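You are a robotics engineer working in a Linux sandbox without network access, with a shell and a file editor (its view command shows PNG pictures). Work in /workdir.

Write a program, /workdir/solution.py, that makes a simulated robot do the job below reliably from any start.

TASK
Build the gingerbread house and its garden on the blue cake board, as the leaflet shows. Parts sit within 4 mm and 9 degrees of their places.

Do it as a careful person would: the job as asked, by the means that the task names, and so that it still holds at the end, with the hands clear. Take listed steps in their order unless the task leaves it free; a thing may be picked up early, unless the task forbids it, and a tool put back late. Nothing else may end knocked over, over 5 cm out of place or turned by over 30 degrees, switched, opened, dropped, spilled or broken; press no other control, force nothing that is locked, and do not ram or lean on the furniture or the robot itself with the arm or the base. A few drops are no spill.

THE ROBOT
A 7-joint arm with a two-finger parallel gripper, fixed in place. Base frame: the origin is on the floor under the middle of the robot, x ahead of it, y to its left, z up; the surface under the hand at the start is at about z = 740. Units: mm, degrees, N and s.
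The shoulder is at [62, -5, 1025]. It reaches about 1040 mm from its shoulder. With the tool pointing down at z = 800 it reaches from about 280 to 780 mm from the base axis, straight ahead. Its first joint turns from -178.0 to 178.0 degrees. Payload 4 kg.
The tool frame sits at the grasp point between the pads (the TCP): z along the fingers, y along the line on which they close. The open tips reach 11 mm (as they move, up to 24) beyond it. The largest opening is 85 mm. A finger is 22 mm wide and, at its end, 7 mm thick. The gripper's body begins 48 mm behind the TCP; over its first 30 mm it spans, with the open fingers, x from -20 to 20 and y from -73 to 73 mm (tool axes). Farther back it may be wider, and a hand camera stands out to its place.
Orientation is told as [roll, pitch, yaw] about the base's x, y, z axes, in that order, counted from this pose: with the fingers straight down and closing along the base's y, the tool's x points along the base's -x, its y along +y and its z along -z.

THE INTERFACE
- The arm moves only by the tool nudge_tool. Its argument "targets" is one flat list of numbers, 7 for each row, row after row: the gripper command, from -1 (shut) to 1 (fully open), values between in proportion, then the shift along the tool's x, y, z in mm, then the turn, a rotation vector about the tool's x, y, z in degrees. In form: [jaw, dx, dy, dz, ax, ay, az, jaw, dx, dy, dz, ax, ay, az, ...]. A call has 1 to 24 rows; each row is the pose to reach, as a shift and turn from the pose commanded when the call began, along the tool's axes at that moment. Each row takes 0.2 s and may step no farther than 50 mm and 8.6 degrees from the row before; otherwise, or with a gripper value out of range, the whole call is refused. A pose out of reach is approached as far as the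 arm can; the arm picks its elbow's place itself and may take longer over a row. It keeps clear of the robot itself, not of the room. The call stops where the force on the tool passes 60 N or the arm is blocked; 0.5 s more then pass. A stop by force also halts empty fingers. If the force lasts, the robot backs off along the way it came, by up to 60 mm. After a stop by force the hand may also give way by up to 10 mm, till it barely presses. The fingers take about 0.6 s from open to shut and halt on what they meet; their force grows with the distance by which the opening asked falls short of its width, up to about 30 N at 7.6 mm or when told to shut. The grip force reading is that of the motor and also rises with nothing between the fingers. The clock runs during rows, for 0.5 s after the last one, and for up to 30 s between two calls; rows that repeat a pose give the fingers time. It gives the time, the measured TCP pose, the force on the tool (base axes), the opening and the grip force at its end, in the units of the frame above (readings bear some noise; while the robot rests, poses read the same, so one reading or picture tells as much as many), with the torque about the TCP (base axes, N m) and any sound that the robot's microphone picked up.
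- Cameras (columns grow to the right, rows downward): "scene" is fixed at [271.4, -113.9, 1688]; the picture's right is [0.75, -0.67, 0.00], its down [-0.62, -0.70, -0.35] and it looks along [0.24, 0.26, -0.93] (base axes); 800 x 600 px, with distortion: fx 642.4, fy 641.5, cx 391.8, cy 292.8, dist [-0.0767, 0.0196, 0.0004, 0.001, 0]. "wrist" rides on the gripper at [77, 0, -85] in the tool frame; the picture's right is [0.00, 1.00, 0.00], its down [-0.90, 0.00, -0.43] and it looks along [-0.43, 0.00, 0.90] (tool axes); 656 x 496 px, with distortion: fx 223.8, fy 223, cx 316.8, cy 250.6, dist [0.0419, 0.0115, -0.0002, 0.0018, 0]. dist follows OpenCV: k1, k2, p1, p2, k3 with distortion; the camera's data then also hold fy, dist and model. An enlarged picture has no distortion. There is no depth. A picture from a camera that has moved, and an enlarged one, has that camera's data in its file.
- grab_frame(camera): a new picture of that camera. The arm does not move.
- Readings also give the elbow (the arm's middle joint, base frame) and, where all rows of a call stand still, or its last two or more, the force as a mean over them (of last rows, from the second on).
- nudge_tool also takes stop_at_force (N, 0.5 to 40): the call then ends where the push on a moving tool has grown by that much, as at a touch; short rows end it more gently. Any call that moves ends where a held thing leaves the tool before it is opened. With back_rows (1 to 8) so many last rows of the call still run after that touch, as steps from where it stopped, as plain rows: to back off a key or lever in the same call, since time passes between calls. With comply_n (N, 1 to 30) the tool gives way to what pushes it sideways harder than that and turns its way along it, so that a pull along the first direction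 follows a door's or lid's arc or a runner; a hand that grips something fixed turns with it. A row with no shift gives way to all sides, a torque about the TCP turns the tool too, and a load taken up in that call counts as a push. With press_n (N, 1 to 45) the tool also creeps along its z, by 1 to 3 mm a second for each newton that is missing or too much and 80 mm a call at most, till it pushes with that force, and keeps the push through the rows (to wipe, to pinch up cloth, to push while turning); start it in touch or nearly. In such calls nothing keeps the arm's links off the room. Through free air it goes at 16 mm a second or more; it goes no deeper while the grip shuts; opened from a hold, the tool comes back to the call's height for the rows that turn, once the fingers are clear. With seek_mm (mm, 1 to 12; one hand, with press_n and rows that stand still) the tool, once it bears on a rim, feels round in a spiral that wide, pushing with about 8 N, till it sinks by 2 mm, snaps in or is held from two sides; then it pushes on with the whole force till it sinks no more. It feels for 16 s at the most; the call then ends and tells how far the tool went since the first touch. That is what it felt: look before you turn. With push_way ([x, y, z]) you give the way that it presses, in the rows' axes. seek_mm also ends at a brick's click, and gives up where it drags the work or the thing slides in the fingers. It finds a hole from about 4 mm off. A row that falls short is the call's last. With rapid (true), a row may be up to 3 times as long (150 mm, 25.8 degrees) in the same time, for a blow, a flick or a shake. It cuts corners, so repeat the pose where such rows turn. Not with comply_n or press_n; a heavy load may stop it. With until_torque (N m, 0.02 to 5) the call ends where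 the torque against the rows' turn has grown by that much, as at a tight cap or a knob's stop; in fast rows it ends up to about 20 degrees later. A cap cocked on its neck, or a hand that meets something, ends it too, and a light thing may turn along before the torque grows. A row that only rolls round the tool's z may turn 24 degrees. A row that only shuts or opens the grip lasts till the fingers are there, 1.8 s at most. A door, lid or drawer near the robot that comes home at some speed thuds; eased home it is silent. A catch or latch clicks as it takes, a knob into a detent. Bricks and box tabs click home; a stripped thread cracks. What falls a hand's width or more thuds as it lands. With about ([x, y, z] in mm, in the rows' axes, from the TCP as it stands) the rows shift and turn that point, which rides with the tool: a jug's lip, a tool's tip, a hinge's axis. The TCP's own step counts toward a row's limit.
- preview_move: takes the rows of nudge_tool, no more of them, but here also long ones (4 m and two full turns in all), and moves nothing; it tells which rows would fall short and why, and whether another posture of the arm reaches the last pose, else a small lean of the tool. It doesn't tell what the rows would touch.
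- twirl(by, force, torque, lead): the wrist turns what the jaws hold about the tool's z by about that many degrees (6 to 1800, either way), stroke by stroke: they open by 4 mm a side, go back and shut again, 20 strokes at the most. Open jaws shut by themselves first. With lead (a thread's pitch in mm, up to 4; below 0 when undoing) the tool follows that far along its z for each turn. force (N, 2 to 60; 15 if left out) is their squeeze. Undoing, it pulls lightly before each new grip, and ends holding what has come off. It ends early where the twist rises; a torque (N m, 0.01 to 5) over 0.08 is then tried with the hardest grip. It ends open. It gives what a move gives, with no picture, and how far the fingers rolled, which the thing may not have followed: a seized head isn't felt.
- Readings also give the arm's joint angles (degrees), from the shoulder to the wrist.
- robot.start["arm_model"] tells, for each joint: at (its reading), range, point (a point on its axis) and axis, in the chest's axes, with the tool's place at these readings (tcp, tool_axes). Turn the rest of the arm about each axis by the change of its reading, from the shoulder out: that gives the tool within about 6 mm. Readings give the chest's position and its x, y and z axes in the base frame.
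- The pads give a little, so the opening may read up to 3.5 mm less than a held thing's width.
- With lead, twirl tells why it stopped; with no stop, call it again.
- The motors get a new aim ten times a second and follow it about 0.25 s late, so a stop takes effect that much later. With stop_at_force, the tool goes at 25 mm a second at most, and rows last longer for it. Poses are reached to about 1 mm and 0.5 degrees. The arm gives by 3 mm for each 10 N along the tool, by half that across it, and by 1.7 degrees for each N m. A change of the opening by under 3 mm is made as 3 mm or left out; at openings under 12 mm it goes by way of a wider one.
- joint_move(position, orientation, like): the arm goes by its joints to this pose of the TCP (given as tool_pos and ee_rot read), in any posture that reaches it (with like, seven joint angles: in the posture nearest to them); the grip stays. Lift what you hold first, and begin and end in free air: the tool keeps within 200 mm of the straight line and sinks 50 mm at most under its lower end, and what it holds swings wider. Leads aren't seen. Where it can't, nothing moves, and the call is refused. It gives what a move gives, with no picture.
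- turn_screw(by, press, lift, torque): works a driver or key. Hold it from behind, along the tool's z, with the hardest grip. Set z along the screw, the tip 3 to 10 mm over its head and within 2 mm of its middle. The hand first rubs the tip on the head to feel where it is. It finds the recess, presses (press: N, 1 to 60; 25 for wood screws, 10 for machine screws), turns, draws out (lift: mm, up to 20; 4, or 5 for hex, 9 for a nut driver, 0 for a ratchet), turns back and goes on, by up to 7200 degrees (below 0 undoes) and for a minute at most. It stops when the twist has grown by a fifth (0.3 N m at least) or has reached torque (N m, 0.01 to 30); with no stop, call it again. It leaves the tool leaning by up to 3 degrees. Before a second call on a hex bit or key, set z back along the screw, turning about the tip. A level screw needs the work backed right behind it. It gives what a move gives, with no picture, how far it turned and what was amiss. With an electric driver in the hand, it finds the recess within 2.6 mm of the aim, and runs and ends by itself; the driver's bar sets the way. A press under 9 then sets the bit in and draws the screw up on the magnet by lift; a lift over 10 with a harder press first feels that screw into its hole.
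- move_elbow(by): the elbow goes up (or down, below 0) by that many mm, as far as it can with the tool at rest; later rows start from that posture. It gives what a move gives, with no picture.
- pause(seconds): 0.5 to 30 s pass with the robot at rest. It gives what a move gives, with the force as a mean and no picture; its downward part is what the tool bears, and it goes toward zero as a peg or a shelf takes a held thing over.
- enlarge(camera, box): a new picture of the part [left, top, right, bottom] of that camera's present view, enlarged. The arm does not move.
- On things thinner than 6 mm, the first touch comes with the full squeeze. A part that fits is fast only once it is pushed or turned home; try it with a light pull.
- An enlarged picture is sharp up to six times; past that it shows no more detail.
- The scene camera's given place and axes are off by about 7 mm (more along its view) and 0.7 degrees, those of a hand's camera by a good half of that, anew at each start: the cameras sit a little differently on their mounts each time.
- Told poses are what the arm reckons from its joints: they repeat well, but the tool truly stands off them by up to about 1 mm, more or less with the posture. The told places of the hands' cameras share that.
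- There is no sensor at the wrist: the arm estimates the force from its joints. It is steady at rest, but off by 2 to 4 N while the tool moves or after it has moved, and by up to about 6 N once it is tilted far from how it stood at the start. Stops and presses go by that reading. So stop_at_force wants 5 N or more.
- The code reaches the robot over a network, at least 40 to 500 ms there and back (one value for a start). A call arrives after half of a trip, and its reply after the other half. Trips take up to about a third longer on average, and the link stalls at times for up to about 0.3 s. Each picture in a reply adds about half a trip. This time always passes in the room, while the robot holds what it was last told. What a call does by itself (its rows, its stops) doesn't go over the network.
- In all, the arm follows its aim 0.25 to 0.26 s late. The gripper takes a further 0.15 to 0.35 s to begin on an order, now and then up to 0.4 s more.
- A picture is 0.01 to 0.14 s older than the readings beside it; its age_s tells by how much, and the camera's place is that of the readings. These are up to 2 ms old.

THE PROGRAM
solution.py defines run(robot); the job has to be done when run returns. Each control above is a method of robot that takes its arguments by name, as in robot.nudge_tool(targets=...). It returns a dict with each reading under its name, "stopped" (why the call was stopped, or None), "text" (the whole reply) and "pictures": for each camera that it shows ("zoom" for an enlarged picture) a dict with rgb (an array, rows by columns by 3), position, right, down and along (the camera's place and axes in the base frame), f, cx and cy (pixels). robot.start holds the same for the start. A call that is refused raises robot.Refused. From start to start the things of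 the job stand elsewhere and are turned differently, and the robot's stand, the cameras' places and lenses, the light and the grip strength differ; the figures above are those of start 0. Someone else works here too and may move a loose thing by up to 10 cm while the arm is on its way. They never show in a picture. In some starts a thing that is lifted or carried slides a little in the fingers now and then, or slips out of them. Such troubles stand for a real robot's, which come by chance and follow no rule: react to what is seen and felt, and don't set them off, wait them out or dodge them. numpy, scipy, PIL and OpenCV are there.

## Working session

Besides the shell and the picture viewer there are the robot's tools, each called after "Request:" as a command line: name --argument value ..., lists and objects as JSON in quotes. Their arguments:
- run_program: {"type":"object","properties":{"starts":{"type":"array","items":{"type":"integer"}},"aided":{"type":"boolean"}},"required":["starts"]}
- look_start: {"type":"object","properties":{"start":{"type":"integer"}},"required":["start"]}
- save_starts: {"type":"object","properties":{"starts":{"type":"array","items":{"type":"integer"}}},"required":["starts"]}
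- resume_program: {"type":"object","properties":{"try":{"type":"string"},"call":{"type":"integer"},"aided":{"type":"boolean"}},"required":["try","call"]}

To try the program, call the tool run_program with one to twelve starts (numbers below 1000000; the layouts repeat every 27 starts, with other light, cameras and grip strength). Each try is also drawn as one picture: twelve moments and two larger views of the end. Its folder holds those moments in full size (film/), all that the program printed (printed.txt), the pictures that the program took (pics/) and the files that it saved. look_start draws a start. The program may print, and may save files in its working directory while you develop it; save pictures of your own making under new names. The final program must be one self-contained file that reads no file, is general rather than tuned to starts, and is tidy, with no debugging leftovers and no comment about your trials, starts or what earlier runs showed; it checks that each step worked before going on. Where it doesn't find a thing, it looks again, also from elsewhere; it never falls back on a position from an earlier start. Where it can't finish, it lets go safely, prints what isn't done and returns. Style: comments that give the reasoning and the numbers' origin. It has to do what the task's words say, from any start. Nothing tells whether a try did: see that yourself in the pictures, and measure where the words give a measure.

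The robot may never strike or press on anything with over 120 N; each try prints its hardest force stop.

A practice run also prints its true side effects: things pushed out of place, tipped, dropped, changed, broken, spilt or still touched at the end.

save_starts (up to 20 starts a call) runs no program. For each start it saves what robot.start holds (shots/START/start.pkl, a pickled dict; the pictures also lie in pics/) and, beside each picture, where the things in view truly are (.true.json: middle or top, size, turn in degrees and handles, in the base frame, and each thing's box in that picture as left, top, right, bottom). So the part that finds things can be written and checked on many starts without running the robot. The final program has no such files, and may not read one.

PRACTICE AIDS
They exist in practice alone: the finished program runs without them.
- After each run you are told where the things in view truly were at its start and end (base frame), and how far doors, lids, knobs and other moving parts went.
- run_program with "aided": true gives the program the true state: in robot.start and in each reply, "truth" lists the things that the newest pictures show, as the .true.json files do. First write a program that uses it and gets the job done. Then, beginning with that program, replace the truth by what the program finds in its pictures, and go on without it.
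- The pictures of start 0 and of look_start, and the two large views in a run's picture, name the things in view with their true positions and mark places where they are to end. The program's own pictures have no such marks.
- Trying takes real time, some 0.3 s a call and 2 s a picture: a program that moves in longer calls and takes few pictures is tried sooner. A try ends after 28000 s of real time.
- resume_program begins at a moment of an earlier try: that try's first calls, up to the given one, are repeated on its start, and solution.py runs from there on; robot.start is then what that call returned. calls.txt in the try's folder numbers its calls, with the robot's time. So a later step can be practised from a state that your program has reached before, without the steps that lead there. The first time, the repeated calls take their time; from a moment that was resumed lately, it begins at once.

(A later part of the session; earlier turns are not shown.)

```bash
cd /workdir; cat src/d_arm.py src/e_parts.py
```

```text
from c_vision import *  # DEV

# ------------------------------------------------------------------ the arm

DOWN = pose(y=180)     # the tool's axes when its told orientation is zero


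class Setback(Exception):
    """A step didn't go as planned; the job can go on after another look."""


class Chain:
    """The arm's kinematics, from the model that the robot gives at the start."""

    def __init__(self, start):
        model = start["arm_model"]
        chest = np.eye(4)
        chest[:3, :3], chest[:3, 3] = np.transpose(start["chest axes"]), start["chest position"]
        self.at = np.radians(model["at"])
        # Some room is kept to each limit, as the robot picks its elbow's place itself.
        self.low, self.high = (np.radians(model["range"]) + np.radians([8, -8])).T
        self.axes, self.points = unit(np.array(model["axis"]) @ chest[:3, :3].T), apply(chest, model["point"])
        self.tool = np.eye(4)
        self.tool[:3, :3] = Rotation.from_matrix(chest[:3, :3] @ np.transpose(model["tool_axes"])).as_matrix()
        self.tool[:3, 3] = apply(chest, model["tcp"])
        self.shoulder = np.r_[self.points[0, :2], self.points[1, 2]]
        self.crossers = np.array([np.cross(np.eye(3), axis) for axis in self.axes])

    def forward(self, q):
        """For rows of joint angles: the tool's poses, and each joint's axis and a point on it."""
        R, t = np.tile(np.eye(3), (len(q), 1, 1)), np.zeros((len(q), 3))
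        axes, points = np.empty((2, len(q), 7, 3))
        for j, K in enumerate(self.crossers):
            axes[:, j], points[:, j] = R @ self.axes[j], R @ self.points[j] + t
            turn = (q[:, j] - self.at[j])[:, None, None]
            R = R @ (np.eye(3) + np.sin(turn) * K + (1 - np.cos(turn)) * (K @ K))
            t = points[:, j] - R @ self.points[j]
        T = np.tile(np.eye(4), (len(q), 1, 1))
        T[:, :3, :3], T[:, :3, 3] = R @ self.tool[:3, :3], R @ self.tool[:3, 3] + t
        return T, axes, points

    def stretch(self, T):
        """How far beyond its range each pose takes the wrist: within 728 mm of the
        shoulder (the straight arm has 735) and 250 mm clear of the robot's axis."""
        wrist = T[..., :3, 3] - WRIST_LENGTH * T[..., :3, 2]
        return np.maximum(np.linalg.norm(wrist - self.shoulder, axis=-1) - 728,
                          250 - np.linalg.norm(wrist[..., :2], axis=-1))

    def drawn_in(self, T):
        """The poses, moved level toward the robot as far as it takes to reach them easily."""
        wrist = T[..., :3, 3] - WRIST_LENGTH * T[..., :3, 2] - self.shoulder
        most = np.sqrt((715 ** 2 - wrist[..., 2:] ** 2).clip(0))
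        out = wrist * [1, 1, 0]
        return shifted(T, -unit(out) * (np.linalg.norm(out, axis=-1, keepdims=True) - most).clip(0))

    def solve(self, T, roll=150, slack=0):
        """Joint angles with the elbow up for each pose, and whether they reach it with
        the last joint within roll degrees of its middle and the wrist within slack of its range."""
        T = np.reshape(T, (-1, 4, 4))
        wrist = T[:, :3, 3] - WRIST_LENGTH * T[:, :3, 2] - self.shoulder
        q = np.tile(np.radians([0, 35, 0, 75, 0, 70, 0]), (len(T), 1))
        q[:, 0] = np.arctan2(wrist[:, 1], wrist[:, 0])
        for k in range(30):
            F, axes, points = self.forward(q)
            if k == 0:
                D = np.swapaxes(F[:, :3, :3], 1, 2) @ T[:, :3, :3]
                q[:, 6] = -np.arctan2(D[:, 1, 0] - D[:, 0, 1], D[:, 0, 0] + D[:, 1, 1])
                continue
            # 300 mm of shift weigh as much as a radian of turn.
            turn = Rotation.from_matrix(T[:, :3, :3] @ np.swapaxes(F[:, :3, :3], 1, 2)).as_rotvec()
            error = np.c_[(T[:, :3, 3] - F[:, :3, 3]) / 300, turn][..., None]
            J = np.concatenate([np.cross(axes, F[:, None, :3, 3] - points) / 300, axes], 2)
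            drift = np.zeros((len(T), 7, 1))
            drift[:, 2, 0] = -0.3 * q[:, 2] * (k < 22)
            Jt = np.swapaxes(J, 1, 2)
            step = (drift + J @ np.linalg.solve(Jt @ J + 1e-3 * np.eye(6), error - Jt @ drift))[..., 0]
            q += step * np.minimum(1, 0.4 / np.abs(step).max(1, keepdims=True).clip(1e-9))
            q[:, :6] = q[:, :6].clip(self.low[:6], self.high[:6])
            q[:, 6] = (q[:, 6] + np.pi) % (2 * np.pi) - np.pi
        reached = np.linalg.norm(error[..., 0], axis=1) * 300 < 1 + slack
        return q, reached & (np.abs(q[:, 6]) < np.radians(roll)) & (self.stretch(T) < slack)


class Arm:
    """The robot's controls, and what it last told of itself."""

    def __init__(self, robot):
        self.robot, self.chain = robot, Chain(robot.start)
        self.note(robot.start)
        self.asked = min(85.0, self.opening)
        self.lens = robot.start["pictures"]["wrist"]
        self.told_camera = inv(self.T) @ camera_pose(self.lens)
        self.mount, self.cast = np.eye(4), np.zeros(2)
        self.balks = 0            # how often the arm itself couldn't follow a path
        self.cramped = False      # it is still in the posture in which it couldn't

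    @property
    def camera(self):
        """The hand camera's true pose in the tool frame."""
        return self.told_camera @ self.mount

    def note(self, reply, aim=None):
        """Keep the readings, and the commanded pose from which the next rows will count.

        The tool ends about 0.3 mm and 0.15 degrees off that pose, at random. Chasing this
        error only makes the arm hunt, so within three times as much the reading corrects
        the aim by a small share only. After a stop, the reading is all there is to go by.
        """
        roll, pitch, yaw = reply["ee_rot"]
        self.T = pose(reply["tool_pos"], roll, pitch, yaw) @ DOWN
        self.q = np.radians(reply["joint angles"])
        self.opening, self.squeeze = reply["opening"], reply["grasp_force"]
        self.stopped = reply.get("stopped")
        self.aim = self.T
        if aim is not None and not self.stopped:
            usual, kept = np.repeat([0.9, 0.45], 3), np.repeat([0.8, 0.93], 3)
            self.aim = self.T @ twist(untwist(inv(self.T) @ aim).clip(-usual, usual) * kept)
        log("   arm", reply, None if aim is None else untwist(inv(aim) @ self.T))  # DEV

    def call(self, control, **arguments):
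        try:
            return getattr(self.robot, control)(**arguments)
        except self.robot.Refused as refusal:
            raise Setback(f"{control} was refused: {refusal}") from refusal

    def send(self, poses, **options):
        rows = [[2 * self.asked / 85 - 1, *untwist(inv(self.aim) @ T)] for T in poses]
        self.note(self.call("nudge_tool", targets=np.ravel(rows).tolist(), **options), poses[-1])

    def follow(self, path, stride=40, **options):
        """Go through the poses in straight lines, at most stride mm and 7.5 degrees a row."""
        poses = [self.aim]
        for B in path:
            A = poses[-1]
            distance, turn = apart(A, B)
            rows = int(max(distance / stride, turn / 7.5)) + 1
            poses += [between(A, B, (k + 1) / rows) for k in range(rows)]
        # The first and last steps are halved, so as not to jolt what is held.
        poses[0] = between(poses[0], poses[1], 0.5)
        poses[-1:] = [between(poses[-2], poses[-1], 0.7), poses[-1], poses[-1]]
        for batch in np.array_split(poses, -(-len(poses) // 24)):
            self.send(batch, **options)
            if self.stopped and "blocked" not in self.stopped:
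                raise Setback(f"the arm was stopped: {self.stopped}")
            distance, turn = apart(self.T, batch[-1])
            if self.stopped or distance > 8 or turn > 1.5:
                self.balks, self.cramped = self.balks + 1, True
                raise Setback(f"the arm fell short of its aim: {self.stopped or 'no reason given'}")

    def raise_elbow(self):
        """Over many moves the elbow drifts to one side, which uses up the joints' range."""
        if abs(np.degrees(self.q[2])) > 30:
            with contextlib.suppress(Setback):
                self.note(self.call("move_elbow", by=200), self.aim)

    def unwind(self, T):
        """If the arm is cramped or wound far from its plain posture, go to T by the joints to end
        in that posture. For free air only. If that is refused, the arm works as it is."""
        plain = self.chain.solve([self.T, T])[0]
        if self.cramped or np.degrees(np.abs(self.q - plain[0])[:6].max()) > 45:
            self.cramped = False
            angles = Rotation.from_matrix((T @ DOWN)[:3, :3]).as_euler("xyz", degrees=True)
            with contextlib.suppress(Setback):
                self.note(self.call("joint_move", position=T[:3, 3].tolist(), orientation=angles.tolist(),
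                                    like=np.degrees(plain[1]).tolist()))

    def jaw(self, opening):
        self.asked = float(np.clip(opening, 0, 85))
        self.send([self.aim])

    def pinch(self, width, shortfalls, firm):
        """Close on a thing of this width with 2 to 5 N; False if it isn't what was expected.

        The pads' give keeps the squeeze that low while the opening asked lies 0.7 to 1 mm under
        the width. Beyond that come 20 N, which snap gingerbread, so the ask goes down in small
        steps. Changes of under 3 mm aren't made as asked, so each try starts from the open hand.
        """
        wide = self.asked
        for short in shortfalls:
            self.jaw(width - short)
            log("pinch", width, short, self.opening, self.squeeze)  # DEV
            if self.squeeze > (1.2 if short == shortfalls[-1] else firm):
                return abs(self.opening - width) < 2
            self.jaw(wide)
        return False

    def look(self, points, margin):
        """An enlarged hand picture of the part of the view that holds these points."""
        lens = self.lens
        p = apply(inv(self.T @ self.camera), points)
        p = p[:, :2] / p[:, 2:].clip(20)
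        p *= 1 + lens["dist"][0] * np.sum(p ** 2, 1, keepdims=True).clip(0, 3)
        uv = p * lens["f"] + (lens["cx"], lens["cy"])
        size = np.array(lens["rgb"].shape[1::-1])
        low, high = (uv.min(0) - margin).clip(0, size), (uv.max(0) + margin).clip(0, size)
        half = size / 2 * np.clip(((high - low) / size).max(), 1 / 5, 1)
        middle = ((low + high) / 2).clip(half, size - half)
        box = np.r_[middle - half, middle + half].round().astype(int)
        picture = self.call("enlarge", camera="wrist", box=box.tolist())["pictures"]["zoom"]
        view = View(picture, camera_pose(picture) @ self.mount, self.cast)
        record(view, picture, self)  # DEV
        return view
from d_arm import *  # DEV

# ------------------------------------------------------------------ the parts and the ways to hold them

# What the pads close on. steps tells by how much the opening asked falls short of the width,
# one try after the other; where the width between the pads is less sure, the tries begin
# earlier and go on longer. play is how far the part may turn in the fingers about the tool's
# x, y and z, and firm is the squeeze (N) that is enough.
Contact = collections.namedtuple("Contact", "steps play firm", defaults=[1.7])
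FACES = Contact((0.75, 0.85, 0.95), (0.3, 0.4, 0.3))
ENDS = Contact(np.arange(-0.5, 2.7, 0.25), (1, 4, 1))
BLOCK = Contact(np.arange(0.9, 2.2, 0.2), (0.5, 3, 0.5))
KNOB = Contact(BLOCK.steps, (1, 3, 3), 2.2)          # it tapers upward, and a roof is heavy
BALL = Contact((2.0, 2.5, 3.0, 3.5), (3, 4, 3))      # boiled sugar takes a firmer grip
ROD = Contact((0.75, 1.25, 2.0), (1, 3, 1))


class Grip:
    """The tool's pose in a part's frame, the width between the pads, and how much to avoid it."""

    def __init__(self, T, width, contact, cost, touch, spare):
        self.T, self.width, self.contact, self.cost = T, width, contact, cost
        self.wide = min(85, round(width + spare))     # the opening on the way in and out
        self.pivot = shifted(np.eye(4), touch)        # the middle of the contact, in the tool frame
        self.blind = 0.0                              # a further cost where the part has to be aimed


def grips(point, closing, width, contact, tilts, bites, offsets=(0,), cost=0.0, way=-Z, spare=11):
    """Grips on a point, closing along an axis. The tool comes along way, tilted about that
    axis; its tips reach bite past the point, with the pads shifted sideways by offset."""
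    found = []
    for y, tilt in itertools.product((closing, -closing), tilts):
        z = np.cos(np.radians(tilt)) * way + np.sin(np.radians(tilt)) * np.cross(y, way)
        axes = np.c_[np.cross(y, z), y, z]
        for bite, offset in itertools.product(bites, offsets):
            T, touch = np.eye(4), np.array([-offset, 0, tip(width) - bite])
            T[:3, :3], T[:3, 3] = axes, point - axes @ touch
            extra = (min(abs(tilt), 70) / 60) ** 2 + 0.3 * (bites[0] - bite) + 0.1 * abs(offset)
            found.append(Grip(T, width, contact, cost + extra, touch, spare))
    return found


def level_axes(step):
    return [pose(z=yaw)[:3, 0] for yaw in range(0, 180, step)]


def either_way(*tilts):
    return sorted({*tilts, *(-t for t in tilts)})


class Kind:
    """What like parts share.

    stances are the ways it can rest on a level surface (poses over that surface), flips the
    turns that leave it looking the same, and stages the heights over its place at which it
    is looked at on the way down.
    """

    def __init__(self, solid, ways_to_hold, stances, stages, turn=180):
        self.solid, self.grips, self.stances, self.stages = solid, ways_to_hold, stances, stages
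        self.colour = solid.shapes[0].colour
        self.flips = np.array([pose(z=yaw) for yaw in range(0, 360, turn)])
        self.round, self.flat = turn < 90, solid.high[1] < THICK

    def plain(self, T):
        """The same pose, but for a round part turned about its stick till its y is level."""
        return T @ pose(z=np.degrees(np.arctan2(T[2, 1], T[2, 0]))) if self.round else T

    def tipped(self, T):
        """A pose, and the four that come of tipping the part by 6 degrees on its foot."""
        foot = pose(self.solid.low[2] * Z)
        lift = self.solid.high * np.sin(np.radians(6)) * (not self.round)
        tips = [pose(lift[0] * Z, y=turn) for turn in (-6, 6)] + [pose(lift[1] * Z, x=turn) for turn in (-6, 6)]
        return [T] + [T @ foot @ tip @ inv(foot) for tip in tips]

    def error(self, T, goal):
        """The distance and the turn from a pose to a goal, whichever way round the part is.
        It is judged by its middle and its foot; a lollipop, which leans by up to 6 degrees in
        its socket, by its stick's lower half."""
        marks = [-0.75 * STICK * Z] if self.round else [self.solid.middle, 0 * Z]
        distance = np.linalg.norm(apply(T, marks) - apply(goal, marks), axis=1).max()
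        if self.round:
            return distance, angle(T[:3, 2], goal[:3, 2])
        return distance, min(apart(T, goal @ flip)[1] for flip in self.flips)


def plate_kind(solid, height, bites, across=None, stages=(28, 15)):
    """A plate is held by its faces at this height. Where that can't be done, it is held by
    its ends: across gives the height and the width there. The last stage clears the rails
    (9.5 mm high) or the parts between which it goes down."""
    held = grips(height * Z, Y, THICK, FACES, either_way(0, 15, 30, 45, 55, 65), bites)
    if across:
        # Lying, it is only 7 mm high: slanted pads take it with their lower corners.
        ends = (across[0] * Z, X, across[1], ENDS)
        held += grips(*ends, either_way(0, 12, 24), [7, 5], cost=2.5)
        held += grips(*ends, either_way(35, 45, 55), [3, 2], [-8, 8], cost=2.5)
        held += grips(*ends, either_way(90), [1.8], cost=2.5)
    return Kind(solid, held, [np.eye(4), pose((0, 0, THICK / 2), x=90)], stages)


@lru_cache(maxsize=None)
def lollipop_grips():
    """The head can be held from any side but the stick's; in a tight spot, with the pads off
    its middle and only 3 mm to spare on each side. The stick serves to fetch it out of a corner."""
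    held = [g for axis in level_axes(15) for g in grips(0 * Z, axis, 22, BALL, [0], [8])]
    for lean, around, roll in itertools.product((20, 35, 45, 55, 80, 100, 120), range(0, 360, 30), range(0, 180, 15)):
        _, closing, back = (pose(y=lean, z=around) @ pose(z=roll))[:3, :3].T
        # The pads meet either the band round the head or the ball beside it. More than 18 degrees
        # off the band's plane, its edge may skid on them till the ball takes over, with that much less squeeze.
        width = 2 * max(10.1, 11 * np.hypot(*closing[:2]) + 2.6 * abs(closing[2]))
        skid = (width - 20.2) * (abs(closing[2]) > np.sin(np.radians(18)))
        head, cost = (0 * Z, closing, width, BALL, [0]), (min(lean, 50) / 60) ** 2 + 3 * skid
        held += grips(*head, [8, 5], cost=cost, way=-back)
        held += grips(*head, [5], [0, -6, 6], cost + 2, -back, spare=6)
    # To be aimed at its socket, the stick's end must not be behind a finger or the head as the
    # camera sees it; it comes out from behind the head at 14 degrees off the stick's line. Nor must
    # the stick be seen side on, which hides its lean toward the camera.
    ends = apply(inv([grip.T for grip in held]), [(x, y, -STICK) for x in (-2, 2) for y in (-2, 2)])
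    hidden = fingers(22).hides(ends.reshape(-1, 3), np.array(CAMERA, float), -1).reshape(len(held), -1)
    for grip, share in zip(held, hidden.mean(1)):
        sight = angle(apply(grip.T, CAMERA), Z)
        grip.blind = 8 * share + min(((24 - sight).clip(0) / 4) ** 2, 8) + ((sight - 48).clip(0) / 10) ** 2
    for along, around in itertools.product((25, 35, 45), range(0, 360, 30)):
        back, closing, _ = pose(z=around)[:3, :3].T
        for grip in grips(-along * Z, closing, 4, ROD, either_way(0, 12, 25, 40), [4, 2.5], cost=6, way=-back):
            grip.blind = np.inf
            held.append(grip)
    return held


def lollipop_kind(colour):
    # Lying, it rests on its head and on the end of its stick.
    stances = [pose((0, 0, 11), y=90 - np.degrees(np.arcsin(9 / STICK)))]
    return Kind(lollipop(colour), lollipop_grips(), stances, [34, 21], turn=15)


def chimney_kind():
    ways = (BLOCK, either_way(0, 20, 35, 45, 55, 70, 90, 110, 125, 135, 160, 180), [8, 5], [0, -5, 5])
    held = grips(23 * Z, Y, 22, *ways) + grips(23 * Z, X, 32, *ways, cost=0.5)
    stances = [np.eye(4), pose((0, 0, 11), x=90), pose((0, 0, 16), y=90), pose((0, 0, 36.5), x=180)]
    return Kind(CHIMNEY, held, stances, [28, 15])


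def roof_kind():
    ways = (KNOB, either_way(0, 15, 30), [7.5, 5.5, 3.5])
    return Kind(ROOF, [g for axis in level_axes(30) for g in grips(17 * Z, axis, 17.7, *ways)], [np.eye(4)], [26, 13])


# A side piece has only 1.4 mm to spare at each gable, and a corner that caught on one would
# lever it over. Turned by 28 degrees it has 3.8 mm. It is turned back once it is 10 mm down
# between them, where a touch only nudges them apart.
SIDELONG = [[pose(83 * Z, z=turn), pose(52 * Z, z=turn), pose(52 * Z), pose(49 * Z)] for turn in (-28, 28)]


def corner_first(half):
    """The ways into a slot with a block (7.4 mm high) at each end, for a plate with a foot of
    this half length. There is only 1.4 mm to spare, and a corner that lands on a block swings
    farther onto it. So one corner goes down first, 2 mm inside, and is slid up to its block,
    which leaves all the room to the other one."""
    ways = []
    for end in (-1, 1):
        corner = pose(end * half * X)
        tipped = corner @ pose(y=end * np.degrees(np.arcsin(6.5 / (2 * half)))) @ inv(corner)
        way = [shifted(tipped, (end * x, 0, z)) for x, z in ((-2, 12), (-2, 3.5), (1.2, 3.5))]
        way.append(pose((end * 1.2, 0, 2)))
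        # A repeated pose keeps the lagging arm from cutting a corner.
        ways.append(np.repeat(way, 2, 0))
    return ways


class Thing:
    """A solid with its pose, once found, and the thing that it rests on and moves with."""

    def __init__(self, name, solid):
        self.name, self.solid, self.T, self.base = name, solid, None, None

    def under(self, points, margin=0.0):
        """Which points a slab lies under, if it were wider by a margin on all sides."""
        return np.all(np.abs(apply(inv(self.T), points)[:, :2]) < self.solid.high[:2] + margin, 1)


class Part(Thing):
    """goal is its place on the board, and entries are the ways into that place, if it isn't
    straight down. It comes packed at rest on its holder. guides are the parts that it has to
    fit, follows tells along which of the board's axes, and last is where it was before it was missed."""

    def __init__(self, name, kind, goal, holder, rest, entries=()):
        super().__init__(name, kind.solid)
        self.kind, self.goal, self.holder, self.rest, self.entries = kind, goal, holder, rest, entries
        self.guides, self.follows, self.last = [], None, None


def kit(slotted, flat):
    """The parts in the leaflet's order."""
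    window, door = (plate_kind(solid, 89, [12, 9]) for solid in (WINDOW, DOOR))
    side, roof = plate_kind(SIDE, 52, [11, 8], (31, 69), [98, 85]), roof_kind()
    forked = plate_kind(FORKED, 53, [11, 8], (28.2, 48.6))
    # The pads must stay above the forked half's prongs, which reach 66 mm.
    pointed = plate_kind(POINTED, 75, [6.5, 4], (28.2, 48.6), [80, 41])
    figure, fence = plate_kind(FIGURE, 54, [11, 8], (40.7, 50)), plate_kind(FENCE, 22, [8, 6], (19, 64))
    # A roof lies on the slopes with its lower edge 1.2 mm short of the gables' hooks.
    eave = pose((GABLE[5][0], 0, GABLE[5][1]), y=PITCH) @ pose((-34.6 - 1.2, 0, 0))
    # The chimney's notch sits where the roofs' upper faces would meet.
    ridge = GABLE[6][1] + THICK / np.cos(np.radians(PITCH)) - 12.3
    head = pose((0, 0, STICK))
    parts = [
        Part("window gable", window, BACK, slotted, SLOTS[5], corner_first(50)),
        Part("door gable", door, FRONT, slotted, SLOTS[6], corner_first(50)),
        Part("left side piece", side, WALLS[0], slotted, SLOTS[0], SIDELONG),
        Part("right side piece", side, WALLS[1], slotted, SLOTS[1], SIDELONG),
        Part("left roof", roof, HOUSE @ pose(z=180) @ eave, flat, ROOF_RESTS[0]),
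        Part("right roof", roof, HOUSE @ eave, flat, ROOF_RESTS[1]),
        Part("chimney", chimney_kind(), HOUSE @ pose((0, 0, ridge)), flat, pose((135, 0, 0), z=90)),
        Part("forked tree half", forked, TREE, slotted, SLOTS[3], corner_first(29)),
        Part("pointed tree half", pointed, TREE @ pose(z=90), slotted, SLOTS[4]),
        Part("red lollipop", lollipop_kind("red"), SOCKETS[0] @ head, flat, STICK_RESTS[0] @ head),
        Part("yellow lollipop", lollipop_kind("yellow"), SOCKETS[1] @ head, flat, STICK_RESTS[1] @ head),
        Part("figure", figure, FIGURE_SLOT, slotted, SLOTS[2], corner_first(19)),
        Part("left fence", fence, FENCE_SLOTS[0], flat, FENCE_RESTS[0], corner_first(32)),
        Part("right fence", fence, FENCE_SLOTS[1], flat, FENCE_RESTS[1], corner_first(32)),
    ]
    gables, sides, tops, tree = parts[:2], parts[2:4], parts[4:7], parts[7:9]
    for group, guides, follows in ((sides, gables, Y), (tops, gables, X), (tree[1:], tree[:1], X + Y)):
        for part in group:
            part.guides, part.follows = guides, follows
    return parts
```

```bash
cd /workdir; cat src/f_bench.py src/h_planner.py
```

```text
from e_parts import *  # DEV

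# ------------------------------------------------------------------ the bench and getting about on it

CLUTTER = 800.0    # the cloths and boxes around the work reach about 60 mm above the table
MARGIN = 12.0      # kept to everything on the way from place to place
CLOSE = (3.3, 7.5)  # mm and degrees: the task's 4 and 9, less what a measurement may be off by


class Relief:
    """The height of whatever is within MARGIN of each spot around the robot."""

    CELL, REACH = 4.0, 1200.0

    def __init__(self, things):
        heights = np.full((int(2 * self.REACH / self.CELL),) * 2, CLUTTER, np.float32)
        for solid, T in things:
            points = apply(T, solid.skin(3 if solid.radius < 200 else 10)[0])
            np.maximum.at(heights, self.cells(points), points[:, 2])
        size = 2 * int(MARGIN / self.CELL) + 1
        self.heights = cv2.dilate(heights, cv2.getStructuringElement(cv2.MORPH_ELLIPSE, (size, size)))

    def cells(self, points):
        k = ((points[..., :2] + self.REACH) / self.CELL).astype(int).clip(0, int(2 * self.REACH / self.CELL) - 1)
        return k[..., 0], k[..., 1]

    def lift(self, poses, points):
        """How far each pose has to go up for its points to clear everything."""
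        p = apply(poses, points)
        return (self.heights[self.cells(p)] + MARGIN - p[..., 2]).max(-1)


def room(points, things):
    """How near each set of points comes to the table or the things, up to 5 mm."""
    gaps = [solid.distance(apply(inv(T), points), 5).min(-1) for solid, T in things]
    return np.min([points[..., 2].min(-1) - TABLE_TOP, *gaps], 0).clip(max=5)


def arch(needs):
    """The lowest heights, one for each need, that meet them all without a dip between."""
    heights = np.array(needs, float)
    for i, j in itertools.combinations(range(len(needs)), 2):
        heights[i:j + 1] = np.maximum(heights[i:j + 1], np.linspace(needs[i], needs[j], j - i + 1))
    return heights


class Bench:
    """Where everything is, and the ways for the hand between it."""

    def __init__(self, arm):
        self.arm = arm
        self.board, self.leaflet = Thing("board", BOARD), Thing("leaflet", LEAFLET)
        self.slotted, self.flat = Thing("slotted holder", SLOTTED), Thing("flat holder", FLAT)
        self.parts = kit(self.slotted, self.flat)
        self.slabs = [self.board, self.slotted, self.flat]
        self.things = [*self.slabs, self.leaflet, *self.parts]
        # The part in the fingers, the grip on it, and its pose in the tool frame: as it
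        # was gripped and as it was last seen.
        self.held, self.grip, self.gripped, self.in_hand = None, None, None, None
        self.trued = False        # a held lollipop's lean has been measured, and it hasn't shifted since

    def around(self, *leaving):
        """The (solid, pose) pairs of the things that have been found, without these."""
        return [(t.solid, t.T) for t in self.things if t.T is not None and t not in (self.held, *leaving)]

    def screens(self, T):
        """What of the hand and its load would stand before the camera with the tool at T."""
        hand = [(fingers(round(max(self.arm.opening, 1))), T)]
        return hand + [(self.held.solid, T @ self.in_hand)] if self.held else hand

    def look(self, points, margin=10):
        view = self.arm.look(points, margin)
        view.screens = self.screens(view.T @ inv(self.arm.camera))
        return view

    def move(self, thing, T):
        """Note a thing's new pose, and take along what rests on it."""
        for part in self.parts:
            if part.base is thing and part.T is not None:
                part.T = T @ inv(thing.T) @ part.T
        thing.T = T

    def in_place(self, part):
        if part is self.held or part.T is None:
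            return False
        return np.all(np.less(part.kind.error(part.T, self.board.T @ part.goal), CLOSE))

    def ground(self, points):
        """These points, let down on the table or on the slab that is under them."""
        points = np.c_[points[:, :2], np.full(len(points), TABLE_TOP)]
        for slab in self.slabs:
            points[slab.under(points), 2] = slab.T[2, 3]
        return points

    def relief(self):
        return Relief(self.around())

    def moving_points(self, opening=None):
        """The surface of the hand and of what it holds, in the tool frame."""
        points = hand_points(round(self.arm.asked if opening is None else opening))
        return np.r_[points, apply(self.in_hand, self.held.solid.skin(5)[0])] if self.held else points

    def route(self, A, joints, B):
        """Poses that lead up from A, over everything and down to B, or None.

        The tool turns as the joints would take it from their angles at A, which keeps the
        last joint within its range. The way bows toward the robot where that saves a climb,
        and is drawn in where the climb takes it out of reach.
        """
        chain, points, relief = self.arm.chain, self.moving_points(), self.relief()
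        q = np.r_[[joints], chain.solve(B)[0]]
        steps = int(max(np.linalg.norm(B[:2, 3] - A[:2, 3]) / 17, np.degrees(np.abs(q[1] - q[0]).max()) / 3.5)) + 1
        share = np.linspace(0, 1, 2 * (steps // 2) + 3)[:, None]
        level = chain.forward(q[0] + share * (q[1] - q[0]))[0]
        level[0], level[-1] = A, B
        line = A[:3, 3] + share * (B[:3, 3] - A[:3, 3])
        ways = []
        for bow in (0, 50, 100):
            poses = level.copy()
            poses[:, :3, 3] = line - unit(line * [1, 1, 0]) * bow * np.sin(np.pi * share)
            for _ in range(2):
                poses[1:-1] = chain.drawn_in(poses[1:-1])
                poses[:, 2, 3] = line[:, 2]
                poses[:, 2, 3] = arch(line[:, 2] + relief.lift(poses, points).clip(0))
            ways.append((poses[:, 2, 3].max() + bow / 2, poses[::2]))
        for _, poses in sorted(ways, key=lambda way: way[0]):
            # A repeated pose keeps the lagging arm from cutting a corner.
            rise = [poses[0]] * 2 if poses[0, 2, 3] > A[2, 3] + 1 else []
            fall = [poses[-1]] * 2 if poses[-1, 2, 3] > B[2, 3] + 1 else []
            path = [*rise, *poses[1:-1], *fall, B]
            if chain.solve(path, roll=180, slack=5)[1].all():
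                return path
        return None

    def way_to(self, T):
        """A route from here to T, if need be by way of a high pose near the robot."""
        arm = self.arm
        path = self.route(arm.T, arm.q, T)
        if path is None:
            bearing = np.degrees(np.arctan2(*(arm.T + T)[1::-1, 3]))
            via = pose(z=bearing) @ pose((450, 0, TABLE_TOP + 300), z=180) @ DOWN
            legs = self.route(arm.T, arm.q, via), self.route(via, arm.chain.solve(via)[0][0], T)
            path = [*legs[0], *legs[1]] if all(legs) else None
        return path

    def travel(self, T):
        path = self.way_to(T)
        if path is None:
            raise Setback("there is no clear way there")
        self.arm.follow(path, 45)
        self.arm.raise_elbow()

    def backdrop(self, T):
        """A pose of the tool near T and turned like it, from which the held lollipop's
        stick is seen before the bare board, with 18 mm of blue all around its end."""
        end = apply(T @ self.in_hand, -STICK * Z)
        back = unit((T @ self.arm.camera)[:3, 3] - end)
        spots = apply(self.board.T, grid(0 * Z, 96, 8, [1]))
        patches = (spots[:, None] + grid(0 * Z, 18.5, 6, [0])).reshape(-1, 3)
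        hidden = [s.hides(apply(inv(P), patches), apply(inv(P), end + 5000 * back), 0) for s, P in self.around()]
        hidden = np.any(hidden, 0).reshape(len(spots), -1).mean(1)
        shifts = np.concatenate([spots + back * height / back[2] - end for height in (65, 95, 125)])
        poses = shifted(np.repeat(T[None], len(shifts), 0), shifts)
        cost = 20 * np.tile(hidden, 3) + np.linalg.norm(shifts, axis=1) / 100
        poses = poses[np.argsort(cost)[:150]]
        fine = (self.relief().lift(poses, self.moving_points()) < 0) & self.arm.chain.solve(poses, roll=170)[1]
        return next(iter(poses[fine]), T)

    def viewpoints(self, target, distance):
        """Clear, reachable tool poses that have the target this far from the camera, in the
        part of the picture that the fingers leave free."""
        poses = []
        for yaw, pitch, aside, up in itertools.product(range(0, 360, 20), (-20, 0, 20), (-25, 0, 25), (10, 25)):
            T = pose(z=yaw) @ DOWN @ pose(y=pitch)
            C = T @ self.arm.camera
            poses.append(shifted(T, target - apply(C @ pose(x=up, y=aside), distance * Z)))
        poses = np.array(poses)
        poses = poses[(self.relief().lift(poses, self.moving_points()) < 0) & (self.arm.chain.stretch(poses) < -15)]
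        q, reached = self.arm.chain.solve(poses) if len(poses) else (np.zeros((0, 7)), [])
        return poses[reached], q[reached]

    def tour(self, points, count, leaving=(), earlier=(), turning=False, face=None):
        """Look at these points from so many sides, each one well apart from those before.
        With turning, the tool's headings are well apart too. face is the normal of a
        plate, which tells little when seen edge on, and is best seen from outside the house."""
        centre = (points.min(0) + points.max(0)) / 2
        distance = max(165.0, 1.3 * np.linalg.norm(points - centre, axis=1).max())
        options = [self.viewpoints(centre, distance + more) for more in (0, 70)]
        poses, q = (np.concatenate(c) for c in zip(*options))
        cameras = poses @ self.arm.camera
        ways = cameras[:, :3, 3] - centre
        own = np.linalg.norm(ways, axis=1) / 100 + ((angle(ways, Z) - 27) / 15) ** 2
        # The arm follows badly with its elbow nearly shut or its wrist nearly straight. Once it
        # has balked, some chance comes into the choice, so that the same pose isn't tried again.
        elbow, wrist = np.degrees(np.abs(q[:, [3, 5]])).T
        own += ((elbow - 120).clip(0) / 8) ** 2 + ((25 - wrist).clip(0) / 12) ** 2
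        own += min(self.arm.balks, 3) * np.random.default_rng(self.arm.balks).random(len(own))
        if face is not None:
            outward = (centre - (self.board.T @ HOUSE)[:3, 3]) @ face
            own += ((0.6 - np.abs(unit(ways) @ face)).clip(0) / 0.15) ** 2
            own += 2 * (ways @ face * outward < 0) * (abs(outward) < 50)
        probes = points[np.random.default_rng(0).permutation(len(points))[:40]]
        others, views = self.around(*leaving), []
        for _ in range(count):
            cost = own + 0.5 * np.abs(q - self.arm.q).max(1)
            for view in [*earlier, *views]:
                cost += ((45 - angle(ways, view.eye - centre)).clip(0) / 15) ** 2
                cost += turning * ((75 - angle(cameras[:, :3, 0], view.T[:3, 0])).clip(0) / 15) ** 2
            best = np.argsort(cost)[:25]
            for i in best:
                view = View(self.arm.lens, cameras[i], screens=self.screens(poses[i]))
                cost[i] += 8 * (1 - view.sees(probes, others).mean())
            for i in best[np.argsort(cost[best])][:8]:
                if self.way_to(poses[i]):
                    self.travel(poses[i])
                    views.append(self.look(points))
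                    break
        if not views:
            raise Setback("there is no place to look from")
        return views
from g_finder import *  # DEV

# ------------------------------------------------------------------ choosing how to hold a part

STANDOFF = pose((0, 0, -45))    # where the open hand waits, from the pose of a grip
STEEPEST = 67                   # beyond this tilt the wrist would come down on the table
REGRIP = 4                      # the cost of putting a part down for a new grip
AWKWARD = 20                    # the cost beyond which it may pay to move a neighbour first
DEAREST = 50                    # the cost beyond which a move isn't worth trying


def tightness(gap):
    """The cost of passing things by so many mm; poses are known to about one."""
    return np.where(gap > 1.2, ((5 - gap) / 2.5) ** 2, np.inf)


def lean(tools):
    return angle(tools[..., :3, 2], -Z)


class Move:
    """A grip, and where the part is to go with it: a pose in the frame of a base."""

    def __init__(self, cost, grip=None, base=None, place=None):
        self.cost, self.grip, self.base, self.place = cost, grip, base, place

    def __bool__(self):
        """A move without a grip stands for none at all, at the most that one may cost."""
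        return self.grip is not None


class Planner:
    """Weighs the grips that suit both ends of a move. Costs are plain numbers, about 1
    for each thing that is rather awkward, and infinite for what can't be done."""

    def __init__(self, bench):
        self.bench, self.arm = bench, bench.arm
        self.failures = collections.Counter()

    def effort(self, tools, lift):
        """What it costs the arm to work at these poses, stand off from them and lift."""
        chain, tilt = self.arm.chain, lean(tools)
        # The camera should look down on the work, not along the table.
        glance = angle(apply(tools, [(0, 0, 40)])[:, 0] - (tools @ self.arm.camera)[:, :3, 3], -Z)
        cost = (tilt / 50) ** 2 + ((tilt - 48).clip(0) / 7) ** 2 + ((glance - 35).clip(0) / 25) ** 2
        cost[tilt > STEEPEST] = np.inf
        left = np.isfinite(cost)
        if left.any():
            poses = np.concatenate([shifted(tools[left], lift * Z), tools[left], tools[left] @ STANDOFF])
            q, reached = chain.solve(poses, roll=168)
            bend, roll = np.degrees(q[:, 5:]).T
            # The arm is least exact when its elbow or its wrist is straight.
            strain = (1.5 + chain.stretch(poses) / 25).clip(0) ** 2 + (1.5 - np.abs(bend) / 12).clip(0) ** 2
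            # The last joint stops at 175 degrees, and how far it has to turn also depends on the elbow.
            strain += (roll / 150) ** 6 + ((np.abs(roll) - 145).clip(0) / 7) ** 2
            cost[left] += np.where(reached, strain, np.inf).reshape(3, -1).mean(0)
        return cost

    def crowding(self, part, T, grip):
        """What it costs to have the hand so near to things, with the part at T: open on its
        way in and out, and shut on its way up and down."""
        bench, tool = self.bench, T @ grip.T
        others = bench.around(part)
        opened = [tool @ shifted(np.eye(4), share * STANDOFF[:3, 3]) for share in (0, 0.2, 0.45, 0.7, 1)]
        opened += [shifted(opened[-1], height * Z) for height in (20, 45, 80)]
        shut = [shifted(tool, height * Z) for height in (0, 10, 25, 50, 80)]
        hand = apply(np.array(opened), hand_points(grip.wide)).reshape(-1, 3)
        gap = min(room(hand, others + [(part.solid, T)]),
                  room(apply(np.array(shut), hand_points(round(grip.width))).reshape(-1, 3), others))
        # Off the board and the holders, nothing is known of what lies about.
        low = hand[(hand[:, 2] < CLUTTER) & (np.linalg.norm(hand - T[:3, 3], axis=1) > 50)]
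        for slab in bench.slabs:
            low = low[~slab.under(low, 15)]
        return tightness(gap) + (CLUTTER - low[:, 2].min(initial=CLUTTER)) / 15

    def holds(self, part, T):
        """The ways to take a part that rests at T, best first: for each the least that it can
        cost, the grip, and a function that works out the full cost, which is slow."""
        ways = part.kind.grips
        ways = [g for g, tilt in zip(ways, lean(T @ np.array([g.T for g in ways]))) if tilt < STEEPEST]
        if not ways:
            return []
        # The finger tips alone rule out most grips in a tight spot. Shut, they may only touch the part.
        tools, own = T @ np.array([g.T for g in ways]), [(part.solid, T)]
        opened = apply(tools, [finger_tips(g.wide) for g in ways])
        shut = apply(np.array([g.T for g in ways]), [finger_tips(round(g.width)) for g in ways])
        tight = tightness(room(opened, self.bench.around(part) + own))
        tight[part.solid.distance(shut, 1).min(-1) < -1.2] = np.inf
        costs = np.array([g.cost + self.failures[part, g] for g in ways])
        best = np.argsort(costs + tight)[:500]
        costs[best] += self.effort(tools[best], 30)
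        found = [(costs[i] + tight[i], ways[i], lru_cache(lambda i=i: costs[i] + self.crowding(part, T, ways[i])))
                 for i in best if np.isfinite(costs[i] + tight[i])]
        return sorted(found, key=lambda hold: hold[0])

    def choose(self, part, holds, base, place, limit):
        """The cheapest move under a limit that takes a part to a place with one of the holds."""
        places = place @ part.kind.flips
        ends, best = base.T @ places, Move(limit)
        # Each term can only add to the cost, so the slow ones are left out where it is too high already.
        for least, grip, full in holds:
            if least >= best.cost - 0.1:
                break
            blind = grip.blind if base is self.bench.board else 0
            if lean(ends @ grip.T).min() < STEEPEST and least + blind < best.cost - 0.1 > full() + blind:
                costs = full() + blind + self.effort(ends @ grip.T, part.kind.stages[0] + 5)
                for j in np.argsort(costs):
                    if costs[j] < best.cost - 0.1:
                        option = Move(costs[j] + self.crowding(part, ends[j], grip), grip, base, places[j])
                        best = min(best, option, key=lambda move: move.cost)
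        return best

    def stopovers(self, part):
        """Free places to put a part down, as (base, place): the holders' slots for a plate, and
        the flat holder, if possible its middle, in any stance in which the part doesn't topple."""
        bench, kind = self.bench, part.kind

        def free(base, places):
            return [(base, S) for S in places if room(surface(part.solid, base.T @ S), bench.around(part, base)) > 4]

        found, skin = [], part.solid.skin(2)[0]
        stances = kind.stances[1:] if kind.flat else kind.stances
        for x in (10, 70, -45):
            if len(found) < 6:
                places = spun(part.solid.middle * [1, 1, 0], [x * X], 45, stances)
                found += free(bench.flat, [shifted(S, -apply(S, skin)[:, 2].min() * Z) for S in places])
        return free(bench.slotted, SLOTS) + free(bench.flat, FENCE_RESTS) + found if kind.flat else found

    def present_holds(self, part):
        return [(0.0, self.bench.grip, lambda: 0.0)] if self.bench.held else self.holds(part, part.T)

    def plan(self, part, limit=DEAREST):
        """The next move for a part: to its place if one grip can do that, or else to a
        stopover from which another grip can. Its cost is that of the whole way."""
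        board, holds = self.bench.board, self.present_holds(part)
        move = self.choose(part, holds, board, part.goal, limit)
        for base, place in self.stopovers(part) if move.cost > 2 * REGRIP else []:
            first = self.choose(part, holds, base, place, move.cost - REGRIP)
            if first:
                onward = self.holds(part, base.T @ place)
                second = self.choose(part, onward, board, part.goal, move.cost - REGRIP - first.cost)
                if second:
                    move = first
                    move.cost += REGRIP + second.cost
        move and log("plan", part.name, move.cost, move.base.name, "w", move.grip.width, "tilts", *[lean(T @ move.grip.T) for T in (part.T, move.base.T @ move.place)])  # DEV
        return move

    def aside(self, part, limit=DEAREST):
        """The easiest move that takes a part out of the way."""
        holds, move = self.present_holds(part), Move(limit)
        for base, place in self.stopovers(part):
            move = self.choose(part, holds, base, place, move.cost) or move
        return move

    def loose(self, part):
        """The other parts that aren't built in yet, nearest first."""
        bench = self.bench
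        parts = [p for p in bench.parts if p is not part and p.T is not None and not bench.in_place(p)]
        return sorted(parts, key=lambda p: apart(p.T, part.T)[0])

    def blocker(self, part):
        """A loose part that is where this one is to go, or None."""
        points = apply(self.bench.board.T @ part.goal, part.solid.skin(3)[0])
        return next((p for p in self.loose(part) if p.solid.distance(apply(inv(p.T), points), 5).min() < 1.5), None)

    def hindrance(self, part, cost):
        """A loose part nearby without which this one's move would cost much less, or None."""
        for other in self.loose(part)[:3] if cost > AWKWARD else []:
            T, other.T = other.T, None
            freed = self.plan(part, cost - 2 * REGRIP)
            other.T = T
            if freed and self.aside(other, cost - 2 * REGRIP):
                return other
        return None

    def entry(self, part, target):
        """The tool's poses along that way into the held part's place which suits the arm best."""
        bench, chain = self.bench, self.arm.chain

        def cost(tools):
            q, reached = chain.solve(tools, roll=170)
            hand = apply(tools, hand_points(round(bench.grip.width))).reshape(-1, 3)
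            return not reached.all(), -min(room(hand, bench.around()), 3), np.abs(q[:, 5:] - [1.2, 0]).max(0).sum()

        return min((target @ np.array(way) @ inv(bench.in_hand) for way in part.entries), key=cost, default=[])
```

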